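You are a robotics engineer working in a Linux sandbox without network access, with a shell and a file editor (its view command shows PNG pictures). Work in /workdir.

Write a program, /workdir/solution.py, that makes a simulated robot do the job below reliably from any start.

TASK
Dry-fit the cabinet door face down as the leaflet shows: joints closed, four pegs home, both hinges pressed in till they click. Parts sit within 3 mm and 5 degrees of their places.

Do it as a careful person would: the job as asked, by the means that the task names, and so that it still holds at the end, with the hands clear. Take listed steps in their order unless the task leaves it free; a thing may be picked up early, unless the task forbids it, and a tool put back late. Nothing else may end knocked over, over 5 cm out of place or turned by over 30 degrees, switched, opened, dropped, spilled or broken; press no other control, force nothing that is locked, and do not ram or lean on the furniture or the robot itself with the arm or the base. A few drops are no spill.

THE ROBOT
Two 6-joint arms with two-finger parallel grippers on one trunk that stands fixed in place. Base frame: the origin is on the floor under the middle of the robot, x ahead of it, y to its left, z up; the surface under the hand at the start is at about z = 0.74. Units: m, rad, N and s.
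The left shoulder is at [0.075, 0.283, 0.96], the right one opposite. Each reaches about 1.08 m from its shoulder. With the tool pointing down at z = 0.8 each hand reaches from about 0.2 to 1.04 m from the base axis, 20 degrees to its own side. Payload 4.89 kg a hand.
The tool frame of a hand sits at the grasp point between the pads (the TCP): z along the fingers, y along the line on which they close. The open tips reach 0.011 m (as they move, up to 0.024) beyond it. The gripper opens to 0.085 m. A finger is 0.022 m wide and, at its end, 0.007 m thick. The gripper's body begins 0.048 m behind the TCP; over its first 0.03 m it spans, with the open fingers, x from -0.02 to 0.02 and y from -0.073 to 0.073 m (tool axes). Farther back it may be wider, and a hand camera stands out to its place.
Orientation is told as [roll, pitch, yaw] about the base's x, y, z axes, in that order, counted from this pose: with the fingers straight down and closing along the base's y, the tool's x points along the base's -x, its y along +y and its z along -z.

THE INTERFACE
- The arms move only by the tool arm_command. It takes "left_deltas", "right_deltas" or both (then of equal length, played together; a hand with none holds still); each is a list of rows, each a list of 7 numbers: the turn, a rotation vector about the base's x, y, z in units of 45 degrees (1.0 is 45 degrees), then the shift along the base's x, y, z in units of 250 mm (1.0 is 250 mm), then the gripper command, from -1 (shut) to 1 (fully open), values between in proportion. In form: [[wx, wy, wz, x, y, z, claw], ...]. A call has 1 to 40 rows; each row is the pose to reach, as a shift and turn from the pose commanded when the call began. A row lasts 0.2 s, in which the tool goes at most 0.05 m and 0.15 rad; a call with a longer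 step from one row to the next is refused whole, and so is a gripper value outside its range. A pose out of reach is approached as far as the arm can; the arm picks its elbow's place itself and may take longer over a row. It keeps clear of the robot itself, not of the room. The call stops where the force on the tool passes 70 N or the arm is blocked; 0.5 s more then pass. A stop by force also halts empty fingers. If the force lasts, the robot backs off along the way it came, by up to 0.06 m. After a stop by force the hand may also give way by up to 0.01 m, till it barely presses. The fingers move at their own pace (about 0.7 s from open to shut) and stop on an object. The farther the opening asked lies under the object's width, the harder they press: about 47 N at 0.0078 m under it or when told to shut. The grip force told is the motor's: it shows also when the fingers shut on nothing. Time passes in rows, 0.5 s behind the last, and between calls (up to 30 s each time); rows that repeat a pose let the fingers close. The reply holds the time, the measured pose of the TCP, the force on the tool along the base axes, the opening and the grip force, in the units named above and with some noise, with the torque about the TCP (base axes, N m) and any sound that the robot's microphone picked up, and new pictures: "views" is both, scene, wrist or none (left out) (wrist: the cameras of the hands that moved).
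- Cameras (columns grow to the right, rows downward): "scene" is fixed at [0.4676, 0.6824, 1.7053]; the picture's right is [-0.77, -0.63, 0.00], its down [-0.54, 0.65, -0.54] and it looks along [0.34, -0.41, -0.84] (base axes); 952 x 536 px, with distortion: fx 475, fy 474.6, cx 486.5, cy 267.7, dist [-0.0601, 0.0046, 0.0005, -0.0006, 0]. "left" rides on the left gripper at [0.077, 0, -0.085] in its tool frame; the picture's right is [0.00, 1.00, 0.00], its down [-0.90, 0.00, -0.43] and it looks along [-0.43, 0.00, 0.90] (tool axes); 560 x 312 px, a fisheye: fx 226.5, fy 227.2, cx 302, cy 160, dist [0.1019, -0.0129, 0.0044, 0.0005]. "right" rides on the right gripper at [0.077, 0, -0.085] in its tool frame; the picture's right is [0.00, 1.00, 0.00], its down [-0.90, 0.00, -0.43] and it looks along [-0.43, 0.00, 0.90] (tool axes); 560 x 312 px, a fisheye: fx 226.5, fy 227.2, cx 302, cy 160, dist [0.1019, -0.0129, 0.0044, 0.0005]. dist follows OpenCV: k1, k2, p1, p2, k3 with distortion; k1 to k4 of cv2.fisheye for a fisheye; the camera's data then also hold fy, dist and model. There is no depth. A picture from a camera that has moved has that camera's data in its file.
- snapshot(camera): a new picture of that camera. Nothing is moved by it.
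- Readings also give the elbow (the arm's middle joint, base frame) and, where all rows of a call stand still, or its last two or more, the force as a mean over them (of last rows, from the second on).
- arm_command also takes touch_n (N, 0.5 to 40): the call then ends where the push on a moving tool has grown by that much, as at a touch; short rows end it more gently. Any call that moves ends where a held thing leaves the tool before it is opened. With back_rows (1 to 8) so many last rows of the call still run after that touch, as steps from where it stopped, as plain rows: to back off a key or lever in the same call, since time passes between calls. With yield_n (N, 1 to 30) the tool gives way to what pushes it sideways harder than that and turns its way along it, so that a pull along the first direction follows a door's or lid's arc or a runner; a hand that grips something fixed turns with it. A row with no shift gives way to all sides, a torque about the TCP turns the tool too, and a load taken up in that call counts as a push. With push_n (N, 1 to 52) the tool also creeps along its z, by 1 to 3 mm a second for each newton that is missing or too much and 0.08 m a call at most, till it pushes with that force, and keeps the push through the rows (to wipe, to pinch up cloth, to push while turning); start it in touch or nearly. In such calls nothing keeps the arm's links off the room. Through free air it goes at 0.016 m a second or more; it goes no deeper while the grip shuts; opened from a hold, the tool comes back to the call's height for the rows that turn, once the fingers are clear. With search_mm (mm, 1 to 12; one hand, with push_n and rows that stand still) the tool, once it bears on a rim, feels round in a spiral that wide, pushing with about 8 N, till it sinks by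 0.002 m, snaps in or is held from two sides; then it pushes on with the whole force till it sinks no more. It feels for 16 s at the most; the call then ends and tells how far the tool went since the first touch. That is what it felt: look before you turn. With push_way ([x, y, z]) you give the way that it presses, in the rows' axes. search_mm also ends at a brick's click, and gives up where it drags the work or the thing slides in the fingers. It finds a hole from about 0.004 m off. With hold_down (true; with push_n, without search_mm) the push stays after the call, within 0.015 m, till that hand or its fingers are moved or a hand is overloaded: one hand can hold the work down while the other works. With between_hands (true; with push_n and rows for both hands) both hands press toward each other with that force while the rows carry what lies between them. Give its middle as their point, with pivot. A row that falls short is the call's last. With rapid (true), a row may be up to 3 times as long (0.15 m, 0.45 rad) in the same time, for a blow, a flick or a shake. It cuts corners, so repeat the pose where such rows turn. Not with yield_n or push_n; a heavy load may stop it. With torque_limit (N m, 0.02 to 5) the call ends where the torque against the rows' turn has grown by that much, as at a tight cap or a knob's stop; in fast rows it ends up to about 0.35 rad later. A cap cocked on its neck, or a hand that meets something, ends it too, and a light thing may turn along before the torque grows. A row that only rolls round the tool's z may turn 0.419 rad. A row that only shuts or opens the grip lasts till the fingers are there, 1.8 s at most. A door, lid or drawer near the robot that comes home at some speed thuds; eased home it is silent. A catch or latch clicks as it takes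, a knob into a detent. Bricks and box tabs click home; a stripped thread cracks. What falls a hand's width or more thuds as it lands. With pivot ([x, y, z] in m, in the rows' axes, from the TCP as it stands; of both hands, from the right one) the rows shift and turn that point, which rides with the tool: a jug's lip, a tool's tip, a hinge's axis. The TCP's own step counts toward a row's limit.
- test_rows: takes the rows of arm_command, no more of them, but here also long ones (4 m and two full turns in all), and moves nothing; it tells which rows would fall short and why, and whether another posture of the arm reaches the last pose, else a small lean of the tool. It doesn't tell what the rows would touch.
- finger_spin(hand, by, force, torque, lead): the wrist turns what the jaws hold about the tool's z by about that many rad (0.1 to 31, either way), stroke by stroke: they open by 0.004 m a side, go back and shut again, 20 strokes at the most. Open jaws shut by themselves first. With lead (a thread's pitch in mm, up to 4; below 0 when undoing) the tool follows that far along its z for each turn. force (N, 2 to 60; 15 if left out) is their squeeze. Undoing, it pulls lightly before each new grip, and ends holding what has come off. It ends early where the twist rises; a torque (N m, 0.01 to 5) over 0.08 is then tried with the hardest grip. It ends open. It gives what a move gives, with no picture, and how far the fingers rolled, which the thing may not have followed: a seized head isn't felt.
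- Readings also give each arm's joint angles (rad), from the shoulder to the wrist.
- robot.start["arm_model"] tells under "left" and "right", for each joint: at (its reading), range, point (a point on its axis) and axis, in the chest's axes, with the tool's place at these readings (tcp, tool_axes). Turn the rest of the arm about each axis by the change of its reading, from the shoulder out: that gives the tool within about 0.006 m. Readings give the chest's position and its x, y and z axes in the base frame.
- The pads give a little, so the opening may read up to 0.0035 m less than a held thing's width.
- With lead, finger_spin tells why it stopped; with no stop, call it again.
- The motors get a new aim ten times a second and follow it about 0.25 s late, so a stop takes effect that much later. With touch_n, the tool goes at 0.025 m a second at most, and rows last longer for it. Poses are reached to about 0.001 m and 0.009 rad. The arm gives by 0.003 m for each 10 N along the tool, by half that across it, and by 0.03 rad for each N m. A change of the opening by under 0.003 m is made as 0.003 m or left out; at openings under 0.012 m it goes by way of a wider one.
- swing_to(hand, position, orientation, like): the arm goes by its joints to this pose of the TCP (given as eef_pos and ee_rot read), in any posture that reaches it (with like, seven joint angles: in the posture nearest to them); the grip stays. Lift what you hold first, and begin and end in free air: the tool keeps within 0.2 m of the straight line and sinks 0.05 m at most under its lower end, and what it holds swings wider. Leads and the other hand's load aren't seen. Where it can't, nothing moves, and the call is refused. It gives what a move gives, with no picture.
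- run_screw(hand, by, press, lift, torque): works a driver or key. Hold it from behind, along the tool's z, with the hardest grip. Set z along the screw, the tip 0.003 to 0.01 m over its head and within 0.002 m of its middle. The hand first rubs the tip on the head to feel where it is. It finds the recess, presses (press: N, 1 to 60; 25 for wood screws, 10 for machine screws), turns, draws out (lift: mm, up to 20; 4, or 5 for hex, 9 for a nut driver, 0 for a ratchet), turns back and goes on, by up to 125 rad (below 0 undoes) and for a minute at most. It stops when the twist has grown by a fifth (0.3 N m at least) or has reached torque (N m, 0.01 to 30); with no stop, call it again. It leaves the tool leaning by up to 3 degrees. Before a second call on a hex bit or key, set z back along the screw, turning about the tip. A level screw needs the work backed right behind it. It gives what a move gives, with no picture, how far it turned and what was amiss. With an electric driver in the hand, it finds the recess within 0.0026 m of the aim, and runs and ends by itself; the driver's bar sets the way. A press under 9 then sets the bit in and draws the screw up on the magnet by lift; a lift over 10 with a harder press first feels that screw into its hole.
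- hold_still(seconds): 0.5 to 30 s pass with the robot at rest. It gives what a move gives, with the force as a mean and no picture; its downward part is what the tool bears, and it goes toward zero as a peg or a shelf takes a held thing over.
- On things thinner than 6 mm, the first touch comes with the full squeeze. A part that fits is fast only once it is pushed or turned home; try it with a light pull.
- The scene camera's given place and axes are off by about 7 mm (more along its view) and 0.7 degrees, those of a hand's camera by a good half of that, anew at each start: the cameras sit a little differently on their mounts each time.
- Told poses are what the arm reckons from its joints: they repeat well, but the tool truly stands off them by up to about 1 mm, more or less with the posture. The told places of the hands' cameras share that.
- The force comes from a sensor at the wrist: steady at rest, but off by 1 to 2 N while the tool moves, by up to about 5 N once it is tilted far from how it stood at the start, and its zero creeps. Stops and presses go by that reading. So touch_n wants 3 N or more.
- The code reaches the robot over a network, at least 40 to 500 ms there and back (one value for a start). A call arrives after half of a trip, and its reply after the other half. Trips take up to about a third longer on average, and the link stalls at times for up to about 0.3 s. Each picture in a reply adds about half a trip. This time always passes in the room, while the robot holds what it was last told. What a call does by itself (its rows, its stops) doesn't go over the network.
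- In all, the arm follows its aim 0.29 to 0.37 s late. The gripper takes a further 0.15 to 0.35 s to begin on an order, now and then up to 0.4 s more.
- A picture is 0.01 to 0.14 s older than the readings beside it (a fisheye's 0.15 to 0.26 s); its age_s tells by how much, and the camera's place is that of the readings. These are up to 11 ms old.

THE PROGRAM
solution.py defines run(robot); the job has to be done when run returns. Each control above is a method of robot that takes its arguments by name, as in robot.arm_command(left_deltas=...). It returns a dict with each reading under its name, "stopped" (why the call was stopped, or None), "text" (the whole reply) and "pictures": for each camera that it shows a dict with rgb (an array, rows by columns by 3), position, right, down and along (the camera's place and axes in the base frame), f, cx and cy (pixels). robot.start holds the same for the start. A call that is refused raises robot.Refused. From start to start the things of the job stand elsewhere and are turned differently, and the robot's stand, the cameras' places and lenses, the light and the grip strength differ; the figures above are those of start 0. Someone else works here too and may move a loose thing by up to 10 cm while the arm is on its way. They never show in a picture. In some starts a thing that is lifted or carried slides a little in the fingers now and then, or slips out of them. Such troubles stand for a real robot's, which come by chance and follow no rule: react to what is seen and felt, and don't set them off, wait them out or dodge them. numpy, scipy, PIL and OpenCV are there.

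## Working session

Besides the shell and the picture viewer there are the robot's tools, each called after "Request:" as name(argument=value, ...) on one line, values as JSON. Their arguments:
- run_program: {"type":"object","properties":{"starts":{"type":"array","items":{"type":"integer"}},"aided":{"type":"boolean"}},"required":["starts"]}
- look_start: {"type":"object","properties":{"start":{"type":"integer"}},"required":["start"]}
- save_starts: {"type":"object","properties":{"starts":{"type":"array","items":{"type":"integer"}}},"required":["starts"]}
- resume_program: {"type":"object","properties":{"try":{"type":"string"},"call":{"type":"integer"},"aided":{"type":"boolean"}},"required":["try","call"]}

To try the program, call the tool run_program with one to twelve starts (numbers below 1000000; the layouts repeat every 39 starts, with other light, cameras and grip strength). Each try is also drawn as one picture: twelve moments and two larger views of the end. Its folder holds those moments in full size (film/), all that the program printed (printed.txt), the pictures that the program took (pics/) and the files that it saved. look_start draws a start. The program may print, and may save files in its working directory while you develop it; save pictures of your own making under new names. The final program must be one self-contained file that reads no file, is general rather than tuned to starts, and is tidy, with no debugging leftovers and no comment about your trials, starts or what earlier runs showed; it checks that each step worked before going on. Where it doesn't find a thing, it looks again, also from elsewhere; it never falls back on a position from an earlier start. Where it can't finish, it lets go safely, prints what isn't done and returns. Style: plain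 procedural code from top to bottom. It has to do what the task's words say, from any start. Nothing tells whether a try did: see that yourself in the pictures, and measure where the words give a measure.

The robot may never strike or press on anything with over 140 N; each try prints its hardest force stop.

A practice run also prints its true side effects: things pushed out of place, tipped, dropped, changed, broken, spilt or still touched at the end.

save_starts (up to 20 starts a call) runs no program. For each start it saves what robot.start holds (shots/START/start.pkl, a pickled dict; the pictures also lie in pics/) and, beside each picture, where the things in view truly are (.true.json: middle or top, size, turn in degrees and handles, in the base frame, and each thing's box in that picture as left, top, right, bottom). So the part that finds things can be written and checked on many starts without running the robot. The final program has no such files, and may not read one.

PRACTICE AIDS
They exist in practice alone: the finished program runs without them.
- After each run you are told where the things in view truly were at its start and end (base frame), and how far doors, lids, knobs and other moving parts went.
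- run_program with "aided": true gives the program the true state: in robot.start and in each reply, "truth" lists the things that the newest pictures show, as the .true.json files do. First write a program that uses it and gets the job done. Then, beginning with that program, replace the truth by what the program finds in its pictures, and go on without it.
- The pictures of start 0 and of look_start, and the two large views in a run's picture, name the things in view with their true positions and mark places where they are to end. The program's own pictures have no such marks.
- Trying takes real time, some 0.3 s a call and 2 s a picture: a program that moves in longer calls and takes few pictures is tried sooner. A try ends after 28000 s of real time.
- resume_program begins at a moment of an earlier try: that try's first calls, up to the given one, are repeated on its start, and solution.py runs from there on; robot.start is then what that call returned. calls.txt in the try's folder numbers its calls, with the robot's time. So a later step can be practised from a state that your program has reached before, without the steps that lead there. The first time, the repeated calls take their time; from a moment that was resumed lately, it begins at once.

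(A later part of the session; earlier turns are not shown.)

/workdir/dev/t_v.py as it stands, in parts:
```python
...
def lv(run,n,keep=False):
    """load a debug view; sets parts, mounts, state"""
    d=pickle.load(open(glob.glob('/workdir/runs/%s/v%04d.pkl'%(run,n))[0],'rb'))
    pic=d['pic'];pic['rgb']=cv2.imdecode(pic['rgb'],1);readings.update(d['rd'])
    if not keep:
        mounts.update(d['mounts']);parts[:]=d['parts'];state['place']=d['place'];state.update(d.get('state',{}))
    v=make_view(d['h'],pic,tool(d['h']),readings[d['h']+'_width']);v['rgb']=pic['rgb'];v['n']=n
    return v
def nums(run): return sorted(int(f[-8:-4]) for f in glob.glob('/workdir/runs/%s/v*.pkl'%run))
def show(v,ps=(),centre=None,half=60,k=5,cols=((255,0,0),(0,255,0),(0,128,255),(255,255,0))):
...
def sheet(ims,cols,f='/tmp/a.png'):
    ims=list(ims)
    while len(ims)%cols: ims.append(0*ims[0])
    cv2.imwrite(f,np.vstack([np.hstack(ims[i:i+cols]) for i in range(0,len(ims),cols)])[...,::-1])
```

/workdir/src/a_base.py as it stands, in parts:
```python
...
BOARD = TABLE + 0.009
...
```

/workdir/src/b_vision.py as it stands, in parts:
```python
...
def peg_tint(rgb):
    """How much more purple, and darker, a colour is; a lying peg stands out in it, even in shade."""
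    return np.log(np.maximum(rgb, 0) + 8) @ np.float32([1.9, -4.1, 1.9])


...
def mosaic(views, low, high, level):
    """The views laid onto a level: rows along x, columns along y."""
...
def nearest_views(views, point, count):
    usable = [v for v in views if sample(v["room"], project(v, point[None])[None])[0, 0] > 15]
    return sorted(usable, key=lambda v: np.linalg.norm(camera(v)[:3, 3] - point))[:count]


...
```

```bash
cd /workdir; for s in 100 105 106 110; do echo == $s; grep -B12 -m1 "finger met" runs/014_start$s/trace.txt | grep -v "^[0-9]* .*F=.*w=0.0[0-9]*  $" | cut -c1-250; done
```

```text
== 100
## [48 96s] found peg [ 0.9001 -0.1901  0.769 ] yaw -0.2 lean 0.0
## [48 96s] found peg [ 0.8999 -0.07    0.769 ] yaw -0.3 lean 0.0
## [48 96s] ==== step hinge stile cpu 60
## [48 96s] ==== step rail cpu 60
## [48 96s] take rail [0.7179 0.0033 0.768 ] yaw -28.7 lean 0.0 left cost 0.4 tool [0.718 0.003 0.774] [-0. -0. 61.] -> [0.756 0.004 0.774] [-0. -0.  0.] True
## [53 137s] confirm rail 0.96 rail [0.718  0.0025 0.768 ] yaw -28.7 lean 0.0 moved [ 0.1 -0.8  0. ] -0.03deg
## [53 137s] groove 0.550614513655999
55 141.7 l n=8 {'touch_n': 7} e=[0. 0. 0.] p=[0.7187, 0.0024, 0.7801] r=[-0.007, 0.002, 1.068] F=[0.5, -0.5, 1.8] w=0.0632 stopped in row 8 (left hand): the force on the tool changed by as much as was asked; the commanded pose now lies on the row's l
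## [55 142s] TROUBLE a finger met something beside the rail
== 105
## [85 185s] found peg [ 0.9004 -0.0702  0.769 ] yaw 0.0 lean 0.0
## [85 185s] found peg [ 0.9005 -0.1101  0.769 ] yaw -0.0 lean 0.0
## [85 185s] found peg [ 0.9002 -0.1503  0.769 ] yaw -0.1 lean 0.0
## [85 185s] ==== step rail cpu 128
## [85 185s] take rail [0.7562 0.0058 0.768 ] yaw -89.9 lean 0.0 left cost 0.4 tool [0.756 0.006 0.774] [0. 0. 0.] -> [0.757 0.005 0.774] [-0. -0.  0.] True
## [90 226s] confirm rail 0.99 rail [0.7567 0.0062 0.768 ] yaw -89.7 lean 0.0 moved [0.5 0.4 0. ] 0.28deg
## [90 226s] groove 0.5796505356831345
92 230.1 l n=7 {'touch_n': 7} e=[0. 0. 0.] p=[0.757, 0.0059, 0.7803] r=[0.004, -0.002, 0.0] F=[0.1, -0.3, 2.2] w=0.0637 stopped in row 7 (left hand): the force on the tool changed by as much as was asked; the commanded pose now lies on the row's line
## [92 230s] TROUBLE a finger met something beside the rail
== 106
## [48 99s] found peg [ 0.8996 -0.1103  0.769 ] yaw -0.2 lean 0.0
## [48 99s] found peg [ 0.8994 -0.0701  0.769 ] yaw -0.2 lean 0.0
## [48 99s] ==== step hinge stile cpu 59
## [48 99s] ==== step rail cpu 59
## [48 99s] take rail [0.6997 0.0068 0.768 ] yaw 27.4 lean 0.0 left cost 0.5 tool [0.7   0.007 0.774] [ -0.  -0. 117.] -> [0.756 0.005 0.774] [ 0. -0.  0.] True
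## [53 141s] confirm rail 0.96 rail [0.6996 0.0068 0.768 ] yaw 27.4 lean 0.0 moved [-0.1 -0.   0. ] -0.02deg
## [53 141s] groove 0.16379450649550414
55 146.0 l n=8 {'touch_n': 7} e=[0. 0. 0.] p=[0.7005, 0.0068, 0.7801] r=[-0.005, 0.002, 2.054] F=[-0.5, 0.2, 0.7] w=0.0632 stopped in row 8 (left hand): the force on the tool changed by as much as was asked; the commanded pose now lies on the row's l
## [55 146s] TROUBLE a finger met something beside the rail
== 110
## [48 99s] found peg [ 0.9   -0.151  0.769] yaw -0.2 lean 0.0
## [48 99s] found peg [ 0.9002 -0.1911  0.769 ] yaw -0.2 lean 0.0
## [48 99s] ==== step hinge stile cpu 59
## [48 99s] ==== step rail cpu 59
## [48 99s] take rail [ 0.6902 -0.0266  0.768 ] yaw 114.3 lean 0.0 right cost 0.5 tool [ 0.69  -0.027  0.774] [ 0.  0. 24.] -> [0.757 0.005 0.774] [  -0.    0. -180.] True
## [53 142s] confirm rail 0.98 rail [ 0.6903 -0.0263  0.768 ] yaw 114.2 lean 0.0 moved [0.1 0.3 0. ] -0.14deg
## [53 142s] groove 0.5743449781135633
55 146.9 r n=8 {'touch_n': 7} e=[0. 0. 0.] p=[0.69, -0.0258, 0.7857] r=[0.003, -0.005, 0.426] F=[0.4, -0.3, 1.6] w=0.0631 stopped in row 8 (right hand): the force on the tool changed by as much as was asked; the commanded pose now lies on the row's l
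## [55 147s] TROUBLE a finger met something beside the rail
```

```bash
cd /workdir; for s in 100 105 106 110; do echo == $s; grep -B7 -A4 -m1 "finger met" runs/014_start$s/trace.txt | grep "^[0-9]" | cut -c1-330; done; grep -h "touch_n': 7" runs/012*/trace.txt | grep stopped | cut -c1-200 | head; grep -n "" runs/014_start100/calls.txt | sed -n 50,60p | cut -c1-250
```

```text
== 100
49 131.5 l n=19  e=[-0.   0.8 -0.4] p=[0.6774, 0.0903, 0.8764] r=[-0.004, -0.002, 0.312] F=[0.3, -0.4, -0.4] w=0.0632  
50 134.1 l n=8  e=[0.1 0.2 0.3] p=[0.6084, 0.0635, 0.8644] r=[-0.002, 0.005, 1.068] F=[0.9, 0.4, 0.2] w=0.0632  
52 136.7 l n=5  e=[-0.4  0.1  0. ] p=[0.7175, 0.0034, 0.8641] r=[-0.002, 0.005, 1.068] F=[0.4, 0.0, 0.1] w=0.0632  
54 138.9 l n=3  e=[ 0.1  0.2 -0.1] p=[0.7181, 0.0027, 0.802] r=[-0.002, 0.005, 1.068] F=[1.4, -0.2, 0.4] w=0.0632  
55 141.7 l n=8 {'touch_n': 7} e=[0. 0. 0.] p=[0.7187, 0.0024, 0.7801] r=[-0.007, 0.002, 1.068] F=[0.5, -0.5, 1.8] w=0.0632 stopped in row 8 (left hand): the force on the tool changed by as much as was asked; the commanded pose now lies on the row's line 
56 143.5 l n=2  e=[-0.7  0.1 -0.3] p=[0.718, 0.0025, 0.7798] r=[0.002, -0.002, 1.068] F=[1.2, 0.2, 0.2] w=0.0743  
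57 145.1 l n=3  e=[-0.9  0.3 -0.4] p=[0.7174, 0.0031, 0.8497] r=[0.002, -0.002, 1.068] F=[0.5, -0.5, -0.1] w=0.0743  
58 150.3 l n=21  e=[-0.9  0.6 -0.5] p=[0.6591, 0.7006, 1.0195] r=[0.007, 0.0, 0.349] F=[0.9, 0.2, 0.1] w=0.0851  
60 153.4 l n=8  e=[-1.1  0.  -1.1] p=[0.6589, 0.47, 1.0189] r=[0.007, 0.0, 0.347] F=[0.7, 0.4, -0.4] w=0.0851  
== 105
86 219.7 r n=16  e=[-0.3 -0.2 -0.1] p=[0.5197, -0.5502, 1.0599] r=[-0.003, 0.0, 0.0] F=[0.5, 0.0, 0.3] w=0.0851  
87 223.5 l n=14  e=[ 0.2 -0.9 -0.3] p=[0.7563, 0.1299, 0.8638] r=[0.0, -0.003, -0.001] F=[-0.8, -0.2, 1.3] w=0.0632  
89 225.8 l n=5  e=[ 0.1 -0.3 -0.6] p=[0.7563, 0.0055, 0.8635] r=[0.0, -0.003, 0.0] F=[-0.7, -0.4, 0.2] w=0.0632  
91 227.7 l n=3  e=[ 0.  -0.1 -0.4] p=[0.7567, 0.0061, 0.8017] r=[0.002, -0.002, 0.0] F=[0.1, 0.2, 1.0] w=0.0632  
92 230.1 l n=7 {'touch_n': 7} e=[0. 0. 0.] p=[0.757, 0.0059, 0.7803] r=[0.004, -0.002, 0.0] F=[0.1, -0.3, 2.2] w=0.0637 stopped in row 7 (left hand): the force on the tool changed by as much as was asked; the commanded pose now lies on the row's line 
93 231.7 l n=2  e=[0.  0.  0.1] p=[0.757, 0.0059, 0.7804] r=[0.002, -0.003, 0.0] F=[0.1, -0.5, 1.3] w=0.0752  
94 233.2 l n=3  e=[ 0.   0.3 -0.2] p=[0.7569, 0.0059, 0.8501] r=[0.002, -0.003, 0.0] F=[-0.2, -0.3, 1.0] w=0.0752  
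95 237.8 l n=19  e=[-0.4  0.5  0. ] p=[0.6596, 0.6205, 1.02] r=[-0.005, -0.003, -0.344] F=[0.1, -0.6, -0.3] w=0.0851  
97 240.6 l n=8  e=[-0.8  0.1 -0.3] p=[0.6592, 0.3901, 1.0197] r=[-0.005, -0.003, -0.344] F=[-0.1, 0.1, 1.0] w=0.0851  
== 106
49 134.3 l n=19  e=[-0.1 -0.3 -0.3] p=[0.8394, 0.1075, 0.8853] r=[0.002, 0.002, 0.368] F=[-0.1, 0.5, -0.4] w=0.0632  
50 138.3 l n=15  e=[0.5 0.2 0.3] p=[0.8111, 0.0646, 0.8644] r=[0.003, -0.002, 2.046] F=[-0.2, 0.5, -0.3] w=0.0632  
52 141.0 l n=5  e=[-0.1  0.1  0.2] p=[0.6996, 0.0069, 0.8643] r=[0.002, -0.002, 2.053] F=[0.1, 0.6, -0.2] w=0.0632  
54 143.2 l n=3  e=[ 0.1  0.3 -0.1] p=[0.6997, 0.0071, 0.802] r=[0.002, -0.002, 2.053] F=[-0.2, 0.5, 0.3] w=0.0632  
55 146.0 l n=8 {'touch_n': 7} e=[0. 0. 0.] p=[0.7005, 0.0068, 0.7801] r=[-0.005, 0.002, 2.054] F=[-0.5, 0.2, 0.7] w=0.0632 stopped in row 8 (left hand): the force on the tool changed by as much as was asked; the commanded pose now lies on the row's line 
56 147.8 l n=2  e=[-0.7 -0.5 -0.1] p=[0.6998, 0.0063, 0.78] r=[-0.003, 0.002, 2.054] F=[-0.1, 0.2, 0.0] w=0.0745  
57 149.5 l n=3  e=[-0.8 -0.1  0.1] p=[0.6993, 0.0067, 0.8502] r=[-0.005, 0.002, 2.054] F=[-0.1, 0.3, -0.6] w=0.0745  
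58 154.7 l n=21  e=[-1.2  0.4 -0.8] p=[0.6588, 0.7004, 1.0192] r=[0.005, 0.0, 0.344] F=[-0.4, 0.1, -0.2] w=0.0852  
60 157.9 l n=8  e=[-0.7  0.2 -0.2] p=[0.6593, 0.4702, 1.0198] r=[0.005, 0.0, 0.344] F=[-0.4, 0.5, -0.3] w=0.0852  
== 110
49 135.2 l n=21  e=[0.3 0.2 0.5] p=[0.5203, 0.5502, 1.0605] r=[0.0, 0.005, 0.001] F=[0.1, 0.1, -0.8] w=0.0853  
50 139.3 r n=14  e=[-0.2  0.7 -0.2] p=[0.7415, -0.1398, 0.8639] r=[-0.003, -0.002, 0.424] F=[0.3, -0.7, 0.3] w=0.0631  
52 142.1 r n=5  e=[-0.2  0.1  0. ] p=[0.69, -0.0265, 0.8641] r=[-0.003, -0.002, 0.424] F=[0.1, -0.6, 0.4] w=0.0631  
54 144.4 r n=3  e=[ 0.2 -0.   0.5] p=[0.6905, -0.0263, 0.8026] r=[-0.003, -0.002, 0.424] F=[0.1, -0.6, 0.4] w=0.0631  
55 146.9 r n=8 {'touch_n': 7} e=[0. 0. 0.] p=[0.69, -0.0258, 0.7857] r=[0.003, -0.005, 0.426] F=[0.4, -0.3, 1.6] w=0.0631 stopped in row 8 (right hand): the force on the tool changed by as much as was asked; the commanded pose now lies on the row's lin 
56 148.7 r n=2  e=[0.  0.2 0. ] p=[0.69, -0.0256, 0.7857] r=[0.0, 0.003, 0.426] F=[0.4, -0.3, 0.8] w=0.0743  
57 150.3 r n=3  e=[ 0.1 -0.5 -0.2] p=[0.6899, -0.0266, 0.8555] r=[0.0, 0.002, 0.426] F=[0.0, -0.2, 0.6] w=0.0743  
58 154.9 r n=18  e=[-0.2 -0.1 -0.2] p=[0.5198, -0.5501, 1.0598] r=[0.0, 0.007, -0.002] F=[0.2, -0.3, 0.3] w=0.0743  
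59 157.3 l n=7  e=[-0.1  0.2  0.4] p=[0.6599, 0.7002, 1.0204] r=[0.001, 0.005, 0.351] F=[-0.2, 0.0, -0.5] w=0.0853  
272 637.6 l n=5 {'touch_n': 7} e=[0. 0. 0.] p=[0.6636, 0.1794, 0.7743] r=[0.004, -0.002, -1.578] F=[0.8, 0.2, 0.5] w=0.0499 stopped in row 5 (left hand): the force on the tool changed by as much as wa
55 120.8 l n=7 {'touch_n': 7} e=[0. 0. 0.] p=[0.7434, 0.0061, 0.7851] r=[0.002, -0.002, 0.677] F=[-0.4, 0.0, 2.0] w=0.0636 stopped in row 7 (left hand): the force on the tool changed by as much as was
50:50 134.1 s arm_command
51:51 134.4 s snapshot
52:52 136.7 s arm_command
53:53 137.1 s snapshot
54:54 138.9 s arm_command
55:55 141.7 s arm_command
56:56 143.5 s arm_command
57:57 145.1 s arm_command
58:58 150.3 s arm_command
59:59 150.6 s snapshot
60:60 153.4 s arm_command
```

```bash
cd /workdir; for s in 100 105 106 110; do echo == $s; grep "found rail\|TROUBLE\|INJECT" runs/014_start$s/trace.txt | head -9| cut -c1-200; done
```

```text
== 100
## [48 96s] found rail [0.7179 0.0033 0.768 ] yaw -28.7 lean 0.0
## [48 96s] found rail [ 0.7682 -0.1796  0.768 ] yaw 85.0 lean 0.0
## [55 142s] TROUBLE a finger met something beside the rail
## [83 188s] found rail [ 0.7779 -0.0328  0.768 ] yaw -31.7 lean 0.0
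## [83 188s] found rail [ 0.7683 -0.1796  0.768 ] yaw 85.0 lean 0.0
## [143 351s] INJECT hinge 7 9
## [144 354s] TROUBLE a part slipped out of the left hand
## [171 398s] found rail [ 0.768  -0.1798  0.768 ] yaw 85.0 lean 0.0
## [331 792s] TROUBLE a part slipped out of the right hand
== 105
## [48 89s] found rail [ 0.6382 -0.0031  0.768 ] yaw 30.8 lean 0.0
## [48 89s] found rail [ 0.7349 -0.1705  0.768 ] yaw -90.1 lean 0.0
## [57 139s] INJECT rail 19 20
## [58 144s] TROUBLE a part slipped out of the left hand
## [85 185s] found rail [0.7562 0.0058 0.768 ] yaw -89.9 lean 0.0
## [85 185s] found rail [ 0.735  -0.1704  0.768 ] yaw -90.2 lean 0.0
## [92 230s] TROUBLE a finger met something beside the rail
## [119 271s] found rail [ 0.7347 -0.1705  0.768 ] yaw -90.1 lean 0.0
## [119 271s] found rail [0.726  0.0749 0.768 ] yaw -88.0 lean 0.0
== 106
## [48 99s] found rail [0.6997 0.0068 0.768 ] yaw 27.4 lean 0.0
## [48 99s] found rail [ 0.6909 -0.1791  0.768 ] yaw -80.1 lean 0.0
## [55 146s] TROUBLE a finger met something beside the rail
## [82 193s] found rail [0.7778 0.0022 0.768 ] yaw 22.2 lean 0.0
## [82 193s] found rail [ 0.6912 -0.179   0.768 ] yaw -80.1 lean 0.0
## [139 353s] INJECT rail 12 15
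## [140 357s] TROUBLE a part slipped out of the left hand
## [167 403s] found rail [0.7244 0.0567 0.7815] yaw 10.4 lean 9.9
## [285 707s] INJECT plank 4 7
== 110
## [48 99s] found rail [ 0.7353 -0.1706  0.768 ] yaw -90.0 lean 0.0
## [48 99s] found rail [ 0.6902 -0.0266  0.768 ] yaw 114.3 lean 0.0
## [55 147s] TROUBLE a finger met something beside the rail
## [83 196s] found rail [ 0.7354 -0.1707  0.768 ] yaw -90.1 lean 0.0
## [83 196s] found rail [0.7633 0.0157 0.768 ] yaw 114.0 lean 0.0
## [139 347s] INJECT rail 2 3
## [140 349s] TROUBLE a part slipped out of the left hand
## [168 398s] found rail [ 0.7351 -0.1707  0.768 ] yaw -90.1 lean 0.0
## [287 707s] INJECT plank 13 16
```

```bash
cd /workdir; for s in 101 103; do echo == $s; grep "^##" runs/014_start$s/trace.txt | grep "peg\|TROUBLE\|door off" | grep -v "==== step\|in hand\|HEARD" | awk -F'[][ ]' '$3>100' | cut -c1-190 | tail -n +1 | head -75; done
```

```text
== 101
## [133 305s] TROUBLE a part slipped out of the left hand
## [160 344s] candidates peg [(0.94), (0.94), (0.93), (0.92), (0.92), (0.92), (0.84)]
## [160 344s] found peg [ 0.8996 -0.1502  0.769 ] yaw 0.0 lean 0.0
## [160 344s] found peg [ 0.8996 -0.1102  0.769 ] yaw 0.1 lean 0.0
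## [160 344s] found peg [ 0.8996 -0.1903  0.769 ] yaw -0.0 lean 0.0
## [160 344s] found peg [ 0.8997 -0.0702  0.769 ] yaw -0.2 lean 0.0
## [186 415s] candidates peg [(0.96), (0.96), (0.94), (0.94), (0.92), (0.92), (0.88)]
## [186 415s] found peg [ 0.8997 -0.1101  0.769 ] yaw -0.3 lean 0.0
## [186 415s] found peg [ 0.8995 -0.19    0.769 ] yaw -0.4 lean 0.0
## [186 415s] found peg [ 0.8994 -0.1501  0.769 ] yaw -0.1 lean 0.0
## [186 415s] found peg [ 0.8997 -0.0701  0.769 ] yaw -0.4 lean 0.0
## [212 485s] candidates peg [(0.95), (0.94), (0.93), (0.93), (0.89), (0.89), (0.88)]
## [212 485s] found peg [ 0.8999 -0.1101  0.769 ] yaw -0.2 lean 0.0
## [212 485s] found peg [ 0.8997 -0.1501  0.769 ] yaw -0.2 lean 0.0
## [212 485s] found peg [ 0.8999 -0.07    0.769 ] yaw -0.0 lean 0.0
## [212 485s] found peg [ 0.8998 -0.1901  0.769 ] yaw -0.5 lean 0.0
## [322 756s] TROUBLE no plank is to be seen
## [349 796s] candidates peg [(0.93), (0.92), (0.9), (0.9), (0.89), (0.89), (0.85)]
## [349 796s] found peg [ 0.8996 -0.1501  0.769 ] yaw -0.2 lean 0.0
## [349 796s] found peg [ 0.8996 -0.1902  0.769 ] yaw -0.0 lean 0.0
## [349 796s] found peg [ 0.8998 -0.1101  0.769 ] yaw 0.0 lean 0.0
## [349 796s] found peg [ 0.9001 -0.0699  0.769 ] yaw -0.2 lean 0.0
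## [447 1027s] door off [[[0.5, 0.8], [0.7, 0.9]], [[0.1, -0.3], [0.1, -0.3]]]
## [452 1040s] take peg [ 0.8998 -0.1101  0.769 ] yaw 0.0 lean 0.0 right cost 1.4 tool [ 0.897 -0.11   0.8  ] [  0. -10.   0.] -> [0.885 0.004 0.803] [ -0. -10.  30.] True
## [458 1049s] confirm peg 0.91 peg [ 0.8997 -0.1099  0.769 ] yaw -0.5 lean 0.0 moved [-0.1  0.2 -0. ] -0.53deg
## [469 1069s] entered peg 0 0 6.2 F [-0.9  0.2  0.8]
## [474 1076s] peg at [-0.3 -0.1  0.1] 0.35deg True
## [483 1092s] take peg [ 0.9001 -0.0699  0.769 ] yaw -30.2 lean 0.0 left cost 2.5 tool [ 0.896 -0.067  0.801] [ -0. -20. -30.] -> [0.882 0.257 0.804] [  0. -20. -15.] True
## [489 1101s] confirm peg 0.9 peg [ 0.9    -0.0696  0.769 ] yaw -30.5 lean 0.0 moved [-0.1  0.4 -0. ] -0.25deg
## [500 1121s] entered peg 0 0 6.0 F [-0.3 -0.2  0. ]
## [505 1128s] peg at [ 0.1  0.4 -0. ] -0.05deg True
## [514 1146s] take peg [ 0.8996 -0.1501  0.769 ] yaw -0.2 lean 0.0 right cost 2.0 tool [ 0.897 -0.15   0.8  ] [  0. -10.  -0.] -> [0.709 0.253 0.803] [ -0. -10.  45.] True
## [520 1156s] confirm peg 0.97 peg [ 0.8997 -0.15    0.769 ] yaw -0.1 lean 0.0 moved [ 0.1  0.1 -0. ] 0.01deg
## [531 1176s] entered peg 0 0 5.7 F [-1.   0.7  0.5]
## [536 1182s] peg at [ 0.6  0.5 -0.2] 0.06deg True
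## [544 1193s] take peg [ 0.8996 -0.1902  0.769 ] yaw 15.0 lean 0.0 right cost 1.0 tool [ 0.897 -0.191  0.8  ] [  0. -10.  15.] -> [0.708 0.003 0.803] [ -0. -10.  30.] True
## [550 1202s] confirm peg 0.95 peg [ 0.8997 -0.1899  0.769 ] yaw 14.5 lean 0.0 moved [ 0.1  0.3 -0. ] -0.44deg
## [555 1212s] TROUBLE a part slipped out of the right hand
## [583 1255s] candidates peg [(0.91), (0.64), (0.58), (0.57), (0.56), (0.54), (0.52)]
## [583 1255s] found peg [ 0.6928 -0.1402  0.753 ] yaw 161.6 lean 90.0
## [589 1289s] door off [[[0.2, 0.8], [1.1, -0.1]], [[0.1, -0.2], [0.1, -0.2]]]
## [593 1296s] take peg [ 0.6928 -0.1402  0.753 ] yaw -18.4 lean 90.0 right cost 7.4 tool [ 0.67  -0.132  0.775] [  0.  45. 162.] -> [ 0.692 -0.006  0.796] [ -0. -45.  30.] True
## [600 1309s] confirm peg 0.84 peg [ 0.6929 -0.1401  0.753 ] yaw -15.3 lean 90.0 moved [ 0.  0. -0.] 3.04deg
## [604 1317s] INJECT peg 9 12
## [605 1320s] TROUBLE a part slipped out of the right hand
## [633 1364s] candidates peg [(0.67), (0.63), (0.59), (0.58), (0.58), (0.57), (0.57)]
## [633 1364s] found peg [ 0.693  -0.0474  0.753 ] yaw 109.6 lean 90.0
## [639 1398s] door off [[[-0.2, 0.7], [0.5, -0.4]], [[0.2, 0.0], [0.2, 0.0]]]
## [643 1405s] take peg [ 0.693  -0.0474  0.753 ] yaw 109.6 lean 90.0 right cost 7.4 tool [ 0.701 -0.07   0.775] [  0.  45. -70.] -> [ 0.691 -0.006  0.796] [ -0. -45.  30.] True
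## [649 1415s] confirm peg 0.56 peg [ 0.6935 -0.0483  0.753 ] yaw 112.0 lean 90.0 moved [ 0.5 -1.   0. ] 2.41deg
## [649 1415s] TROUBLE a peg is not where it was
## [677 1459s] candidates peg [(0.61), (0.6), (0.75), (0.59), (0.56), (0.55), (0.55)]
## [677 1459s] found peg [ 0.9002 -0.1899  0.769 ] yaw -0.1 lean 0.0
## [683 1494s] door off [[[-0.3, 0.2], [0.6, -0.6]], [[0.2, 0.0], [0.2, 0.0]]]
## [687 1500s] take peg [ 0.9002 -0.1899  0.769 ] yaw 14.9 lean 0.0 right cost 1.0 tool [ 0.898 -0.191  0.8  ] [ -0. -10.  15.] -> [0.708 0.003 0.803] [ -0. -10.  30.] True
## [693 1509s] confirm peg 0.34 peg [ 0.8998 -0.1899  0.769 ] yaw 14.8 lean 0.0 moved [-0.4  0.1 -0. ] -0.15deg
## [693 1509s] TROUBLE a peg is not where it was
## [721 1554s] candidates peg [(0.63), (0.6), (0.59), (0.56), (0.56), (0.56), (0.55)]
## [721 1554s] found peg [0.665  0.1193 0.769 ] yaw 0.1 lean 0.0
## [727 1586s] door off [[[-0.4, 0.6], [0.7, -0.4]], [[0.1, -0.0], [0.1, -0.0]]]
## [732 1598s] take peg [0.665  0.1193 0.769 ] yaw 0.1 lean 0.0 left cost 0.5 tool [0.665 0.119 0.798] [ 0. -0.  0.] -> [0.711 0.005 0.801] [  0.  -0. 180.] True
## [738 1606s] confirm peg 0.33 peg [0.6615 0.1204 0.769 ] yaw -0.0 lean 0.0 moved [-3.5  1.1  0. ] -0.14deg
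## [738 1606s] TROUBLE a peg is not where it was
## [765 1649s] candidates peg [(0.6), (0.6), (0.74), (0.74), (0.57), (0.57), (0.56)]
## [765 1649s] found peg [ 0.9    -0.1501  0.769 ] yaw -0.1 lean 0.0
## [771 1682s] door off [[[-0.5, 0.5], [1.1, -0.2]], [[0.3, -0.0], [0.3, -0.0]]]
## [775 1688s] take peg [ 0.9    -0.1501  0.769 ] yaw 14.9 lean 0.0 right cost 1.0 tool [ 0.897 -0.151  0.8  ] [ -0. -10.  15.] -> [0.708 0.003 0.803] [ -0. -10.  30.] True
## [781 1697s] confirm peg 0.4 peg [ 0.9    -0.1494  0.769 ] yaw 15.1 lean 0.0 moved [ 0.   0.6 -0. ] 0.24deg
## [781 1697s] TROUBLE a peg is not where it was
## [809 1741s] candidates peg [(0.59), (0.56), (0.55), (0.55), (0.7), (0.55), (0.52)]
## [809 1741s] found peg [ 0.6941 -0.0489  0.753 ] yaw 108.2 lean 90.0
## [815 1778s] door off [[[-0.1, 0.7], [0.8, -0.1]], [[0.1, -0.2], [0.1, -0.2]]]
## [819 1786s] take peg [ 0.6941 -0.0489  0.753 ] yaw 108.2 lean 90.0 right cost 7.4 tool [ 0.702 -0.072  0.775] [ -0.  45. -72.] -> [ 0.692 -0.006  0.796] [ -0. -45.  30.] True
## [825 1796s] confirm peg 0.67 peg [ 0.6934 -0.0476  0.753 ] yaw 112.2 lean 90.0 moved [-0.7  1.3 -0. ] 3.99deg
## [833 1814s] entered peg 0 0 6.4 F [0.5 0.1 2.9]
== 103
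## [111 222s] TROUBLE a part slipped out of the left hand
## [138 257s] candidates peg [(0.84), (0.83), (0.82), (0.81), (0.81), (0.81), (0.8)]
## [138 257s] found peg [ 0.9006 -0.1208  0.769 ] yaw -0.2 lean 0.0
## [138 257s] found peg [ 0.9003 -0.2409  0.769 ] yaw -0.3 lean 0.0
## [138 257s] found peg [ 0.9006 -0.161   0.769 ] yaw -0.2 lean 0.0
## [138 257s] found peg [ 0.9006 -0.2009  0.769 ] yaw -0.2 lean 0.0
## [162 328s] TROUBLE a part slipped out of the left hand
## [190 365s] candidates peg [(0.94), (0.93), (0.87), (0.86), (0.84), (0.83), (0.81)]
## [190 365s] found peg [ 0.9002 -0.2409  0.769 ] yaw -0.2 lean 0.0
## [190 365s] found peg [ 0.9003 -0.1204  0.769 ] yaw -0.3 lean 0.0
## [190 365s] found peg [ 0.9003 -0.1607  0.769 ] yaw -0.1 lean 0.0
## [190 365s] found peg [ 0.9004 -0.2008  0.769 ] yaw -0.3 lean 0.0
## [201 416s] TROUBLE a part slipped out of the left hand
## [229 455s] candidates peg [(0.85), (0.85), (0.84), (0.83), (0.83), (0.83), (0.83)]
## [229 455s] found peg [ 0.9002 -0.2413  0.769 ] yaw -0.0 lean 0.0
## [229 455s] found peg [ 0.9001 -0.1615  0.769 ] yaw -0.1 lean 0.0
## [229 455s] found peg [ 0.9002 -0.2015  0.769 ] yaw -0.1 lean 0.0
## [229 455s] found peg [ 0.9006 -0.1214  0.769 ] yaw -0.3 lean 0.0
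## [255 519s] candidates peg [(0.88), (0.87), (0.86), (0.85), (0.82), (0.81), (0.79)]
## [255 519s] found peg [ 0.8999 -0.2009  0.769 ] yaw -0.3 lean 0.0
## [255 519s] found peg [ 0.8998 -0.2408  0.769 ] yaw -0.2 lean 0.0
## [255 519s] found peg [ 0.9005 -0.1213  0.769 ] yaw -0.4 lean 0.0
## [255 519s] found peg [ 0.8999 -0.161   0.769 ] yaw -0.3 lean 0.0
## [281 583s] candidates peg [(0.86), (0.85), (0.82), (0.81), (0.81), (0.8), (0.8)]
## [281 583s] found peg [ 0.9006 -0.1206  0.769 ] yaw -0.2 lean 0.0
## [281 583s] found peg [ 0.9001 -0.2407  0.769 ] yaw -0.3 lean 0.0
## [281 583s] found peg [ 0.9001 -0.2008  0.769 ] yaw -0.4 lean 0.0
## [281 583s] found peg [ 0.9005 -0.1606  0.769 ] yaw -0.4 lean 0.0
## [405 846s] TROUBLE no plank is to be seen
## [432 881s] candidates peg [(0.85), (0.85), (0.83), (0.83), (0.83), (0.83), (0.82)]
## [432 881s] found peg [ 0.9004 -0.161   0.769 ] yaw -0.4 lean 0.0
## [432 881s] found peg [ 0.9006 -0.2012  0.769 ] yaw -0.2 lean 0.0
## [432 881s] found peg [ 0.9004 -0.2412  0.769 ] yaw -0.2 lean 0.0
## [432 881s] found peg [ 0.9005 -0.121   0.769 ] yaw -0.2 lean 0.0
## [510 1025s] TROUBLE the plank does not enter its joint
## [538 1063s] candidates peg [(0.87), (0.87), (0.86), (0.86), (0.84), (0.84), (0.81)]
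## [538 1063s] found peg [ 0.9006 -0.201   0.769 ] yaw -0.1 lean 0.0
## [538 1063s] found peg [ 0.9006 -0.1208  0.769 ] yaw -0.1 lean 0.0
## [538 1063s] found peg [ 0.9005 -0.2406  0.769 ] yaw -0.2 lean 0.0
## [538 1063s] found peg [ 0.9009 -0.1609  0.769 ] yaw -0.2 lean 0.0
## [623 1249s] door off [[[0.4, 1.1], [0.5, 0.7]], [[-0.4, -0.7], [-0.4, -0.7]]]
## [628 1262s] take peg [ 0.9006 -0.1208  0.769 ] yaw -0.1 lean 0.0 right cost 0.8 tool [ 0.898 -0.121  0.8  ] [  0. -10.  -0.] -> [ 0.884 -0.047  0.803] [  0. -10.  30.] True
## [635 1270s] confirm peg 0.79 peg [ 0.9003 -0.1201  0.769 ] yaw -0.5 lean 0.0 moved [-0.3  0.6  0. ] -0.39deg
## [646 1286s] entered peg 0 0 5.7 F [0.  0.4 0.4]
## [651 1292s] peg at [ 0.2  0.6 -0.2] 0.33deg True
## [655 1296s] take peg [ 0.9009 -0.1609  0.769 ] yaw -0.2 lean 0.0 right cost 3.0 tool [ 0.898 -0.161  0.8  ] [  0. -10.  -0.] -> [0.617 0.046 0.8  ] [  0. -10.   0.] False
## [661 1305s] confirm peg 0.82 peg [ 0.9005 -0.1606  0.769 ] yaw -0.9 lean 0.0 moved [-0.4  0.2 -0. ] -0.63deg
## [675 1331s] take peg [0.6192 0.0462 0.769 ] yaw -0.0 lean 0.0 left cost 0.7 tool [0.619 0.046 0.798] [0. 0. 0.] -> [0.888 0.204 0.801] [ 0. -0. -0.] True
## [681 1339s] confirm peg 0.72 peg [0.619  0.0467 0.769 ] yaw -1.0 lean 0.0 moved [-0.2  0.4  0. ] -0.96deg
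## [692 1355s] entered peg 0 0 6.1 F [ 0.4 -0.5  0.9]
## [696 1360s] peg at [ 0.2 -0.6  0. ] -0.15deg True
## [705 1376s] take peg [ 0.9006 -0.201   0.769 ] yaw -0.1 lean 0.0 right cost 1.2 tool [ 0.898 -0.201  0.8  ] [  0. -10.  -0.] -> [0.709 0.203 0.803] [ -0. -10.  45.] True
## [711 1384s] confirm peg 0.74 peg [ 0.9    -0.2005  0.769 ] yaw -0.9 lean 0.0 moved [-0.6  0.5 -0. ] -0.77deg
## [722 1402s] entered peg 0 0 6.3 F [-0.5  0.1  0.6]
## [727 1408s] peg at [ 0.4 -0.1  0.2] 0.10deg True
## [735 1416s] take peg [ 0.9005 -0.2406  0.769 ] yaw -0.2 lean 0.0 right cost 0.7 tool [ 0.9   -0.241  0.798] [ 0. -0. -0.] -> [ 0.711 -0.046  0.801] [  0.  -0. 180.] True
## [741 1425s] confirm peg 0.85 peg [ 0.8994 -0.241   0.769 ] yaw -1.5 lean 0.0 moved [-1.1 -0.4 -0. ] -1.31deg
## [746 1436s] INJECT peg 1 4
## [747 1438s] TROUBLE a part slipped out of the right hand
## [776 1477s] candidates peg [(0.61), (0.61), (0.6), (0.59), (0.59), (0.58), (0.57)]
## [776 1477s] found peg [ 0.889  -0.0973  0.769 ] yaw 0.1 lean 0.0
## [782 1506s] door off [[[1.0, 1.7], [2.3, 0.9]], [[-1.1, -1.4], [-1.1, -1.4]]]
## [786 1511s] take peg [ 0.889  -0.0973  0.769 ] yaw 15.1 lean 0.0 right cost 0.9 tool [ 0.886 -0.098  0.8  ] [ -0. -10.  15.] -> [ 0.709 -0.048  0.803] [  0. -10.  30.] True
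## [792 1518s] confirm peg 0.54 peg [ 0.8907 -0.1014  0.769 ] yaw 15.2 lean 0.0 moved [ 1.7 -4.1  0. ] 0.17deg
## [792 1518s] TROUBLE a peg is not where it was
## [820 1557s] candidates peg [(0.64), (0.64), (0.6), (0.58), (0.58), (0.56), (0.54)]
## [820 1557s] found peg [0.9148 0.4124 0.769 ] yaw -0.1 lean 0.0
## [826 1591s] door off [[[0.8, 1.7], [1.8, 0.6]], [[-1.0, -1.5], [-1.0, -1.5]]]
## [832 1605s] take peg [0.9148 0.4124 0.769 ] yaw 29.9 lean 0.0 left cost 10.6 tool [0.906 0.407 0.8  ] [  0. -42.  30.] -> [ 0.704 -0.039  0.803] [  0. -42. -45.] True
## [838 1613s] confirm peg 0.6 peg [0.9199 0.4131 0.769 ] yaw 30.0 lean 0.0 moved [ 5.1  0.7 -0. ] 0.08deg
## [838 1613s] TROUBLE a peg is not where it was
## [865 1649s] candidates peg [(0.66), (0.64), (0.61), (0.58), (0.57), (0.57), (0.55)]
## [865 1649s] found peg [0.8557 0.3665 0.769 ] yaw 0.2 lean 0.0
## [871 1682s] door off [[[1.2, 1.6], [1.9, 0.7]], [[-1.2, -1.7], [-1.2, -1.7]]]
## [881 1699s] door off [[[1.2, 1.6], [2.3, 1.0]], [[3.4, 4.0], [3.4, 4.0]]]
```

```bash
cd /workdir; cat > /tmp/v1.py <<'E'
exec(open('/workdir/dev/t_v.py').read())
ims=[]
for run,p,lo,hi in (('014_start101',[0.6935,-0.048,0.753],606,650),('014_start103',[0.742,-0.079,0.769],748,795),('014_start106',[0.635,-0.056,0.753],1500,1660),('014_start111',[0.636,-0.03,0.753],500,663)):
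    vs=[lv(run,n) for n in nums(run) if lo<=n<=hi]
    near=nearest_views(vs,np.array(p),6)
    ims+=[show(v,centre=p,half=40,k=3) for v in near]
    ims+=[0*ims[0]]*(6-len(near))
sheet(ims,6)
E
python3 /tmp/v1.py
```

```text
(no output)
```

View /tmp/a.png

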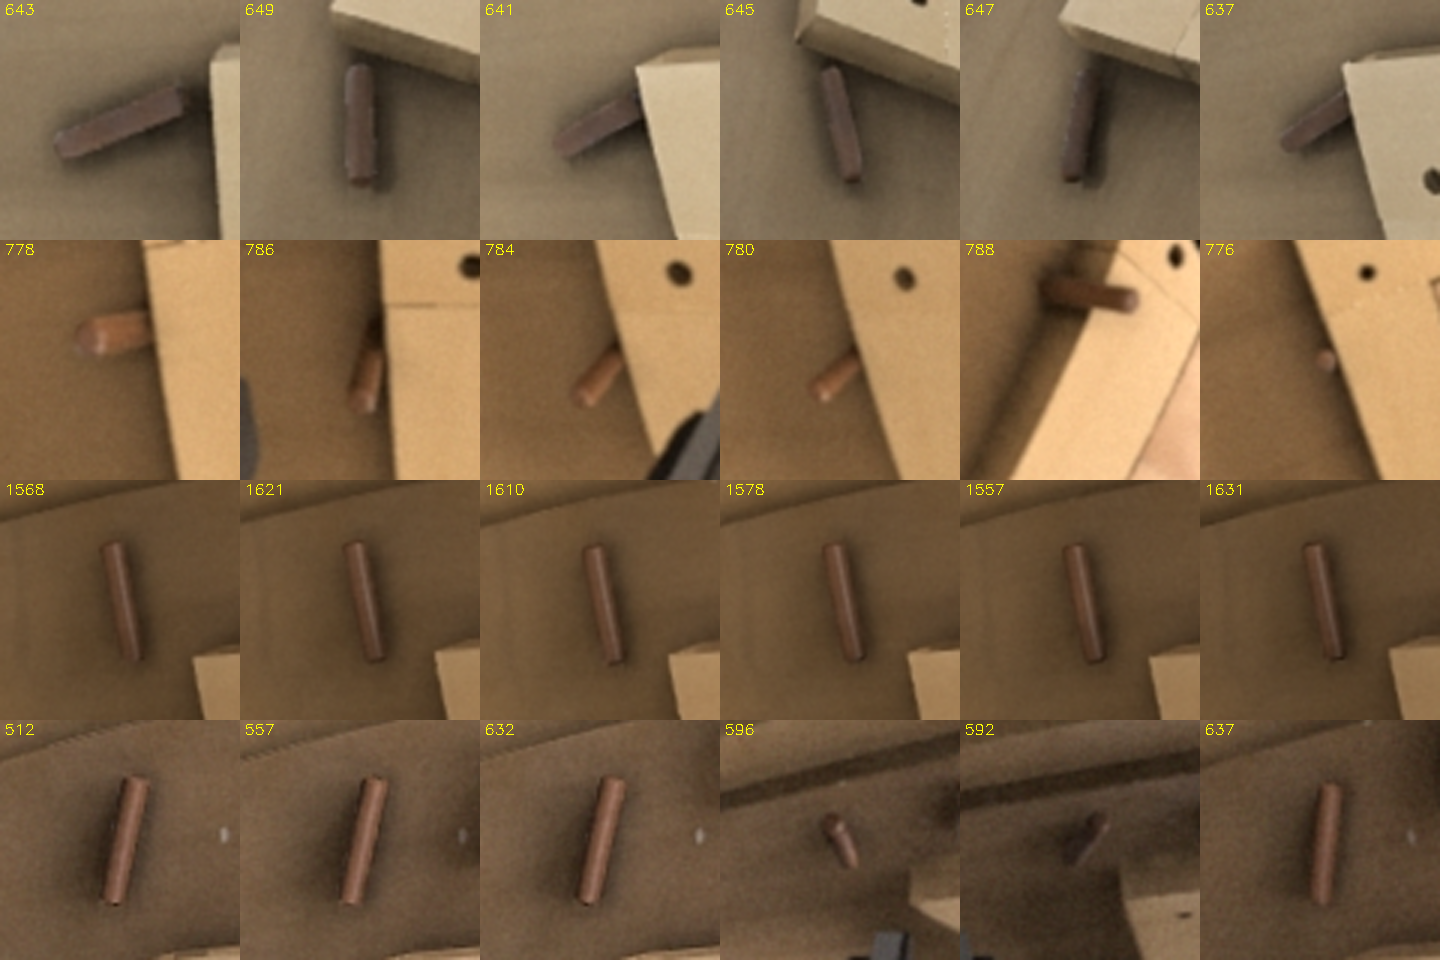

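```bash
cd /workdir; cat > /tmp/v1.py <<'E'
exec(open('/workdir/dev/t_v.py').read())
ims=[]
for run,lo,hi in (('014_start101',606,633),('014_start103',748,776),('014_start106',1500,1530),('014_start111',600,630)):
    vs=[lv(run,n) for n in nums(run) if lo<=n<=hi]
    print(run,[v['n'] for v in vs])
    lo_,hi_=(0.57,-0.35),(1.0,0.45)
    m=mosaic(vs,lo_,hi_,BOARD+0.006)
    t=peg_tint(m+8);t-=cv2.medianBlur(cv2.GaussianBlur(t,(0,0),1),5)*0+np.median(t)
    a=np.clip(m,0,255).astype(np.uint8);b=np.clip(128+t*300,0,255).astype(np.uint8)
    ims+=[cv2.resize(a,None,fx=1.7,fy=1.7),cv2.resize(np.dstack([b]*3),None,fx=1.7,fy=1.7)]
sheet(ims,2)
E
python3 /tmp/v1.py; for s in 100 101 102 103 104 105 106 107 108 109 110 111; do echo $s $(grep -c INJECT runs/014_start$s/trace.txt) $(grep "STOPPED" runs/014_start$s/trace.txt | grep -v injected | grep -c "left the tool"); done
```

```text
014_start101 [610, 612, 614, 616, 618, 620, 623, 625, 627, 629, 631, 633]
014_start103 [753, 755, 757, 759, 761, 763, 766, 768, 770, 772, 774, 776]
014_start106 [1500, 1502, 1504, 1506, 1509, 1511, 1513, 1515, 1517, 1519, 1522, 1524, 1526, 1528, 1530]
014_start111 [605, 607, 609, 611, 613, 615, 618, 620, 622, 624, 626, 628, 630]
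100 3 1
101 3 2
102 5 0
103 2 2
104 6 5
105 3 0
106 6 0
107 1 1
108 4 0
109 5 2
110 2 0
111 4 0
```

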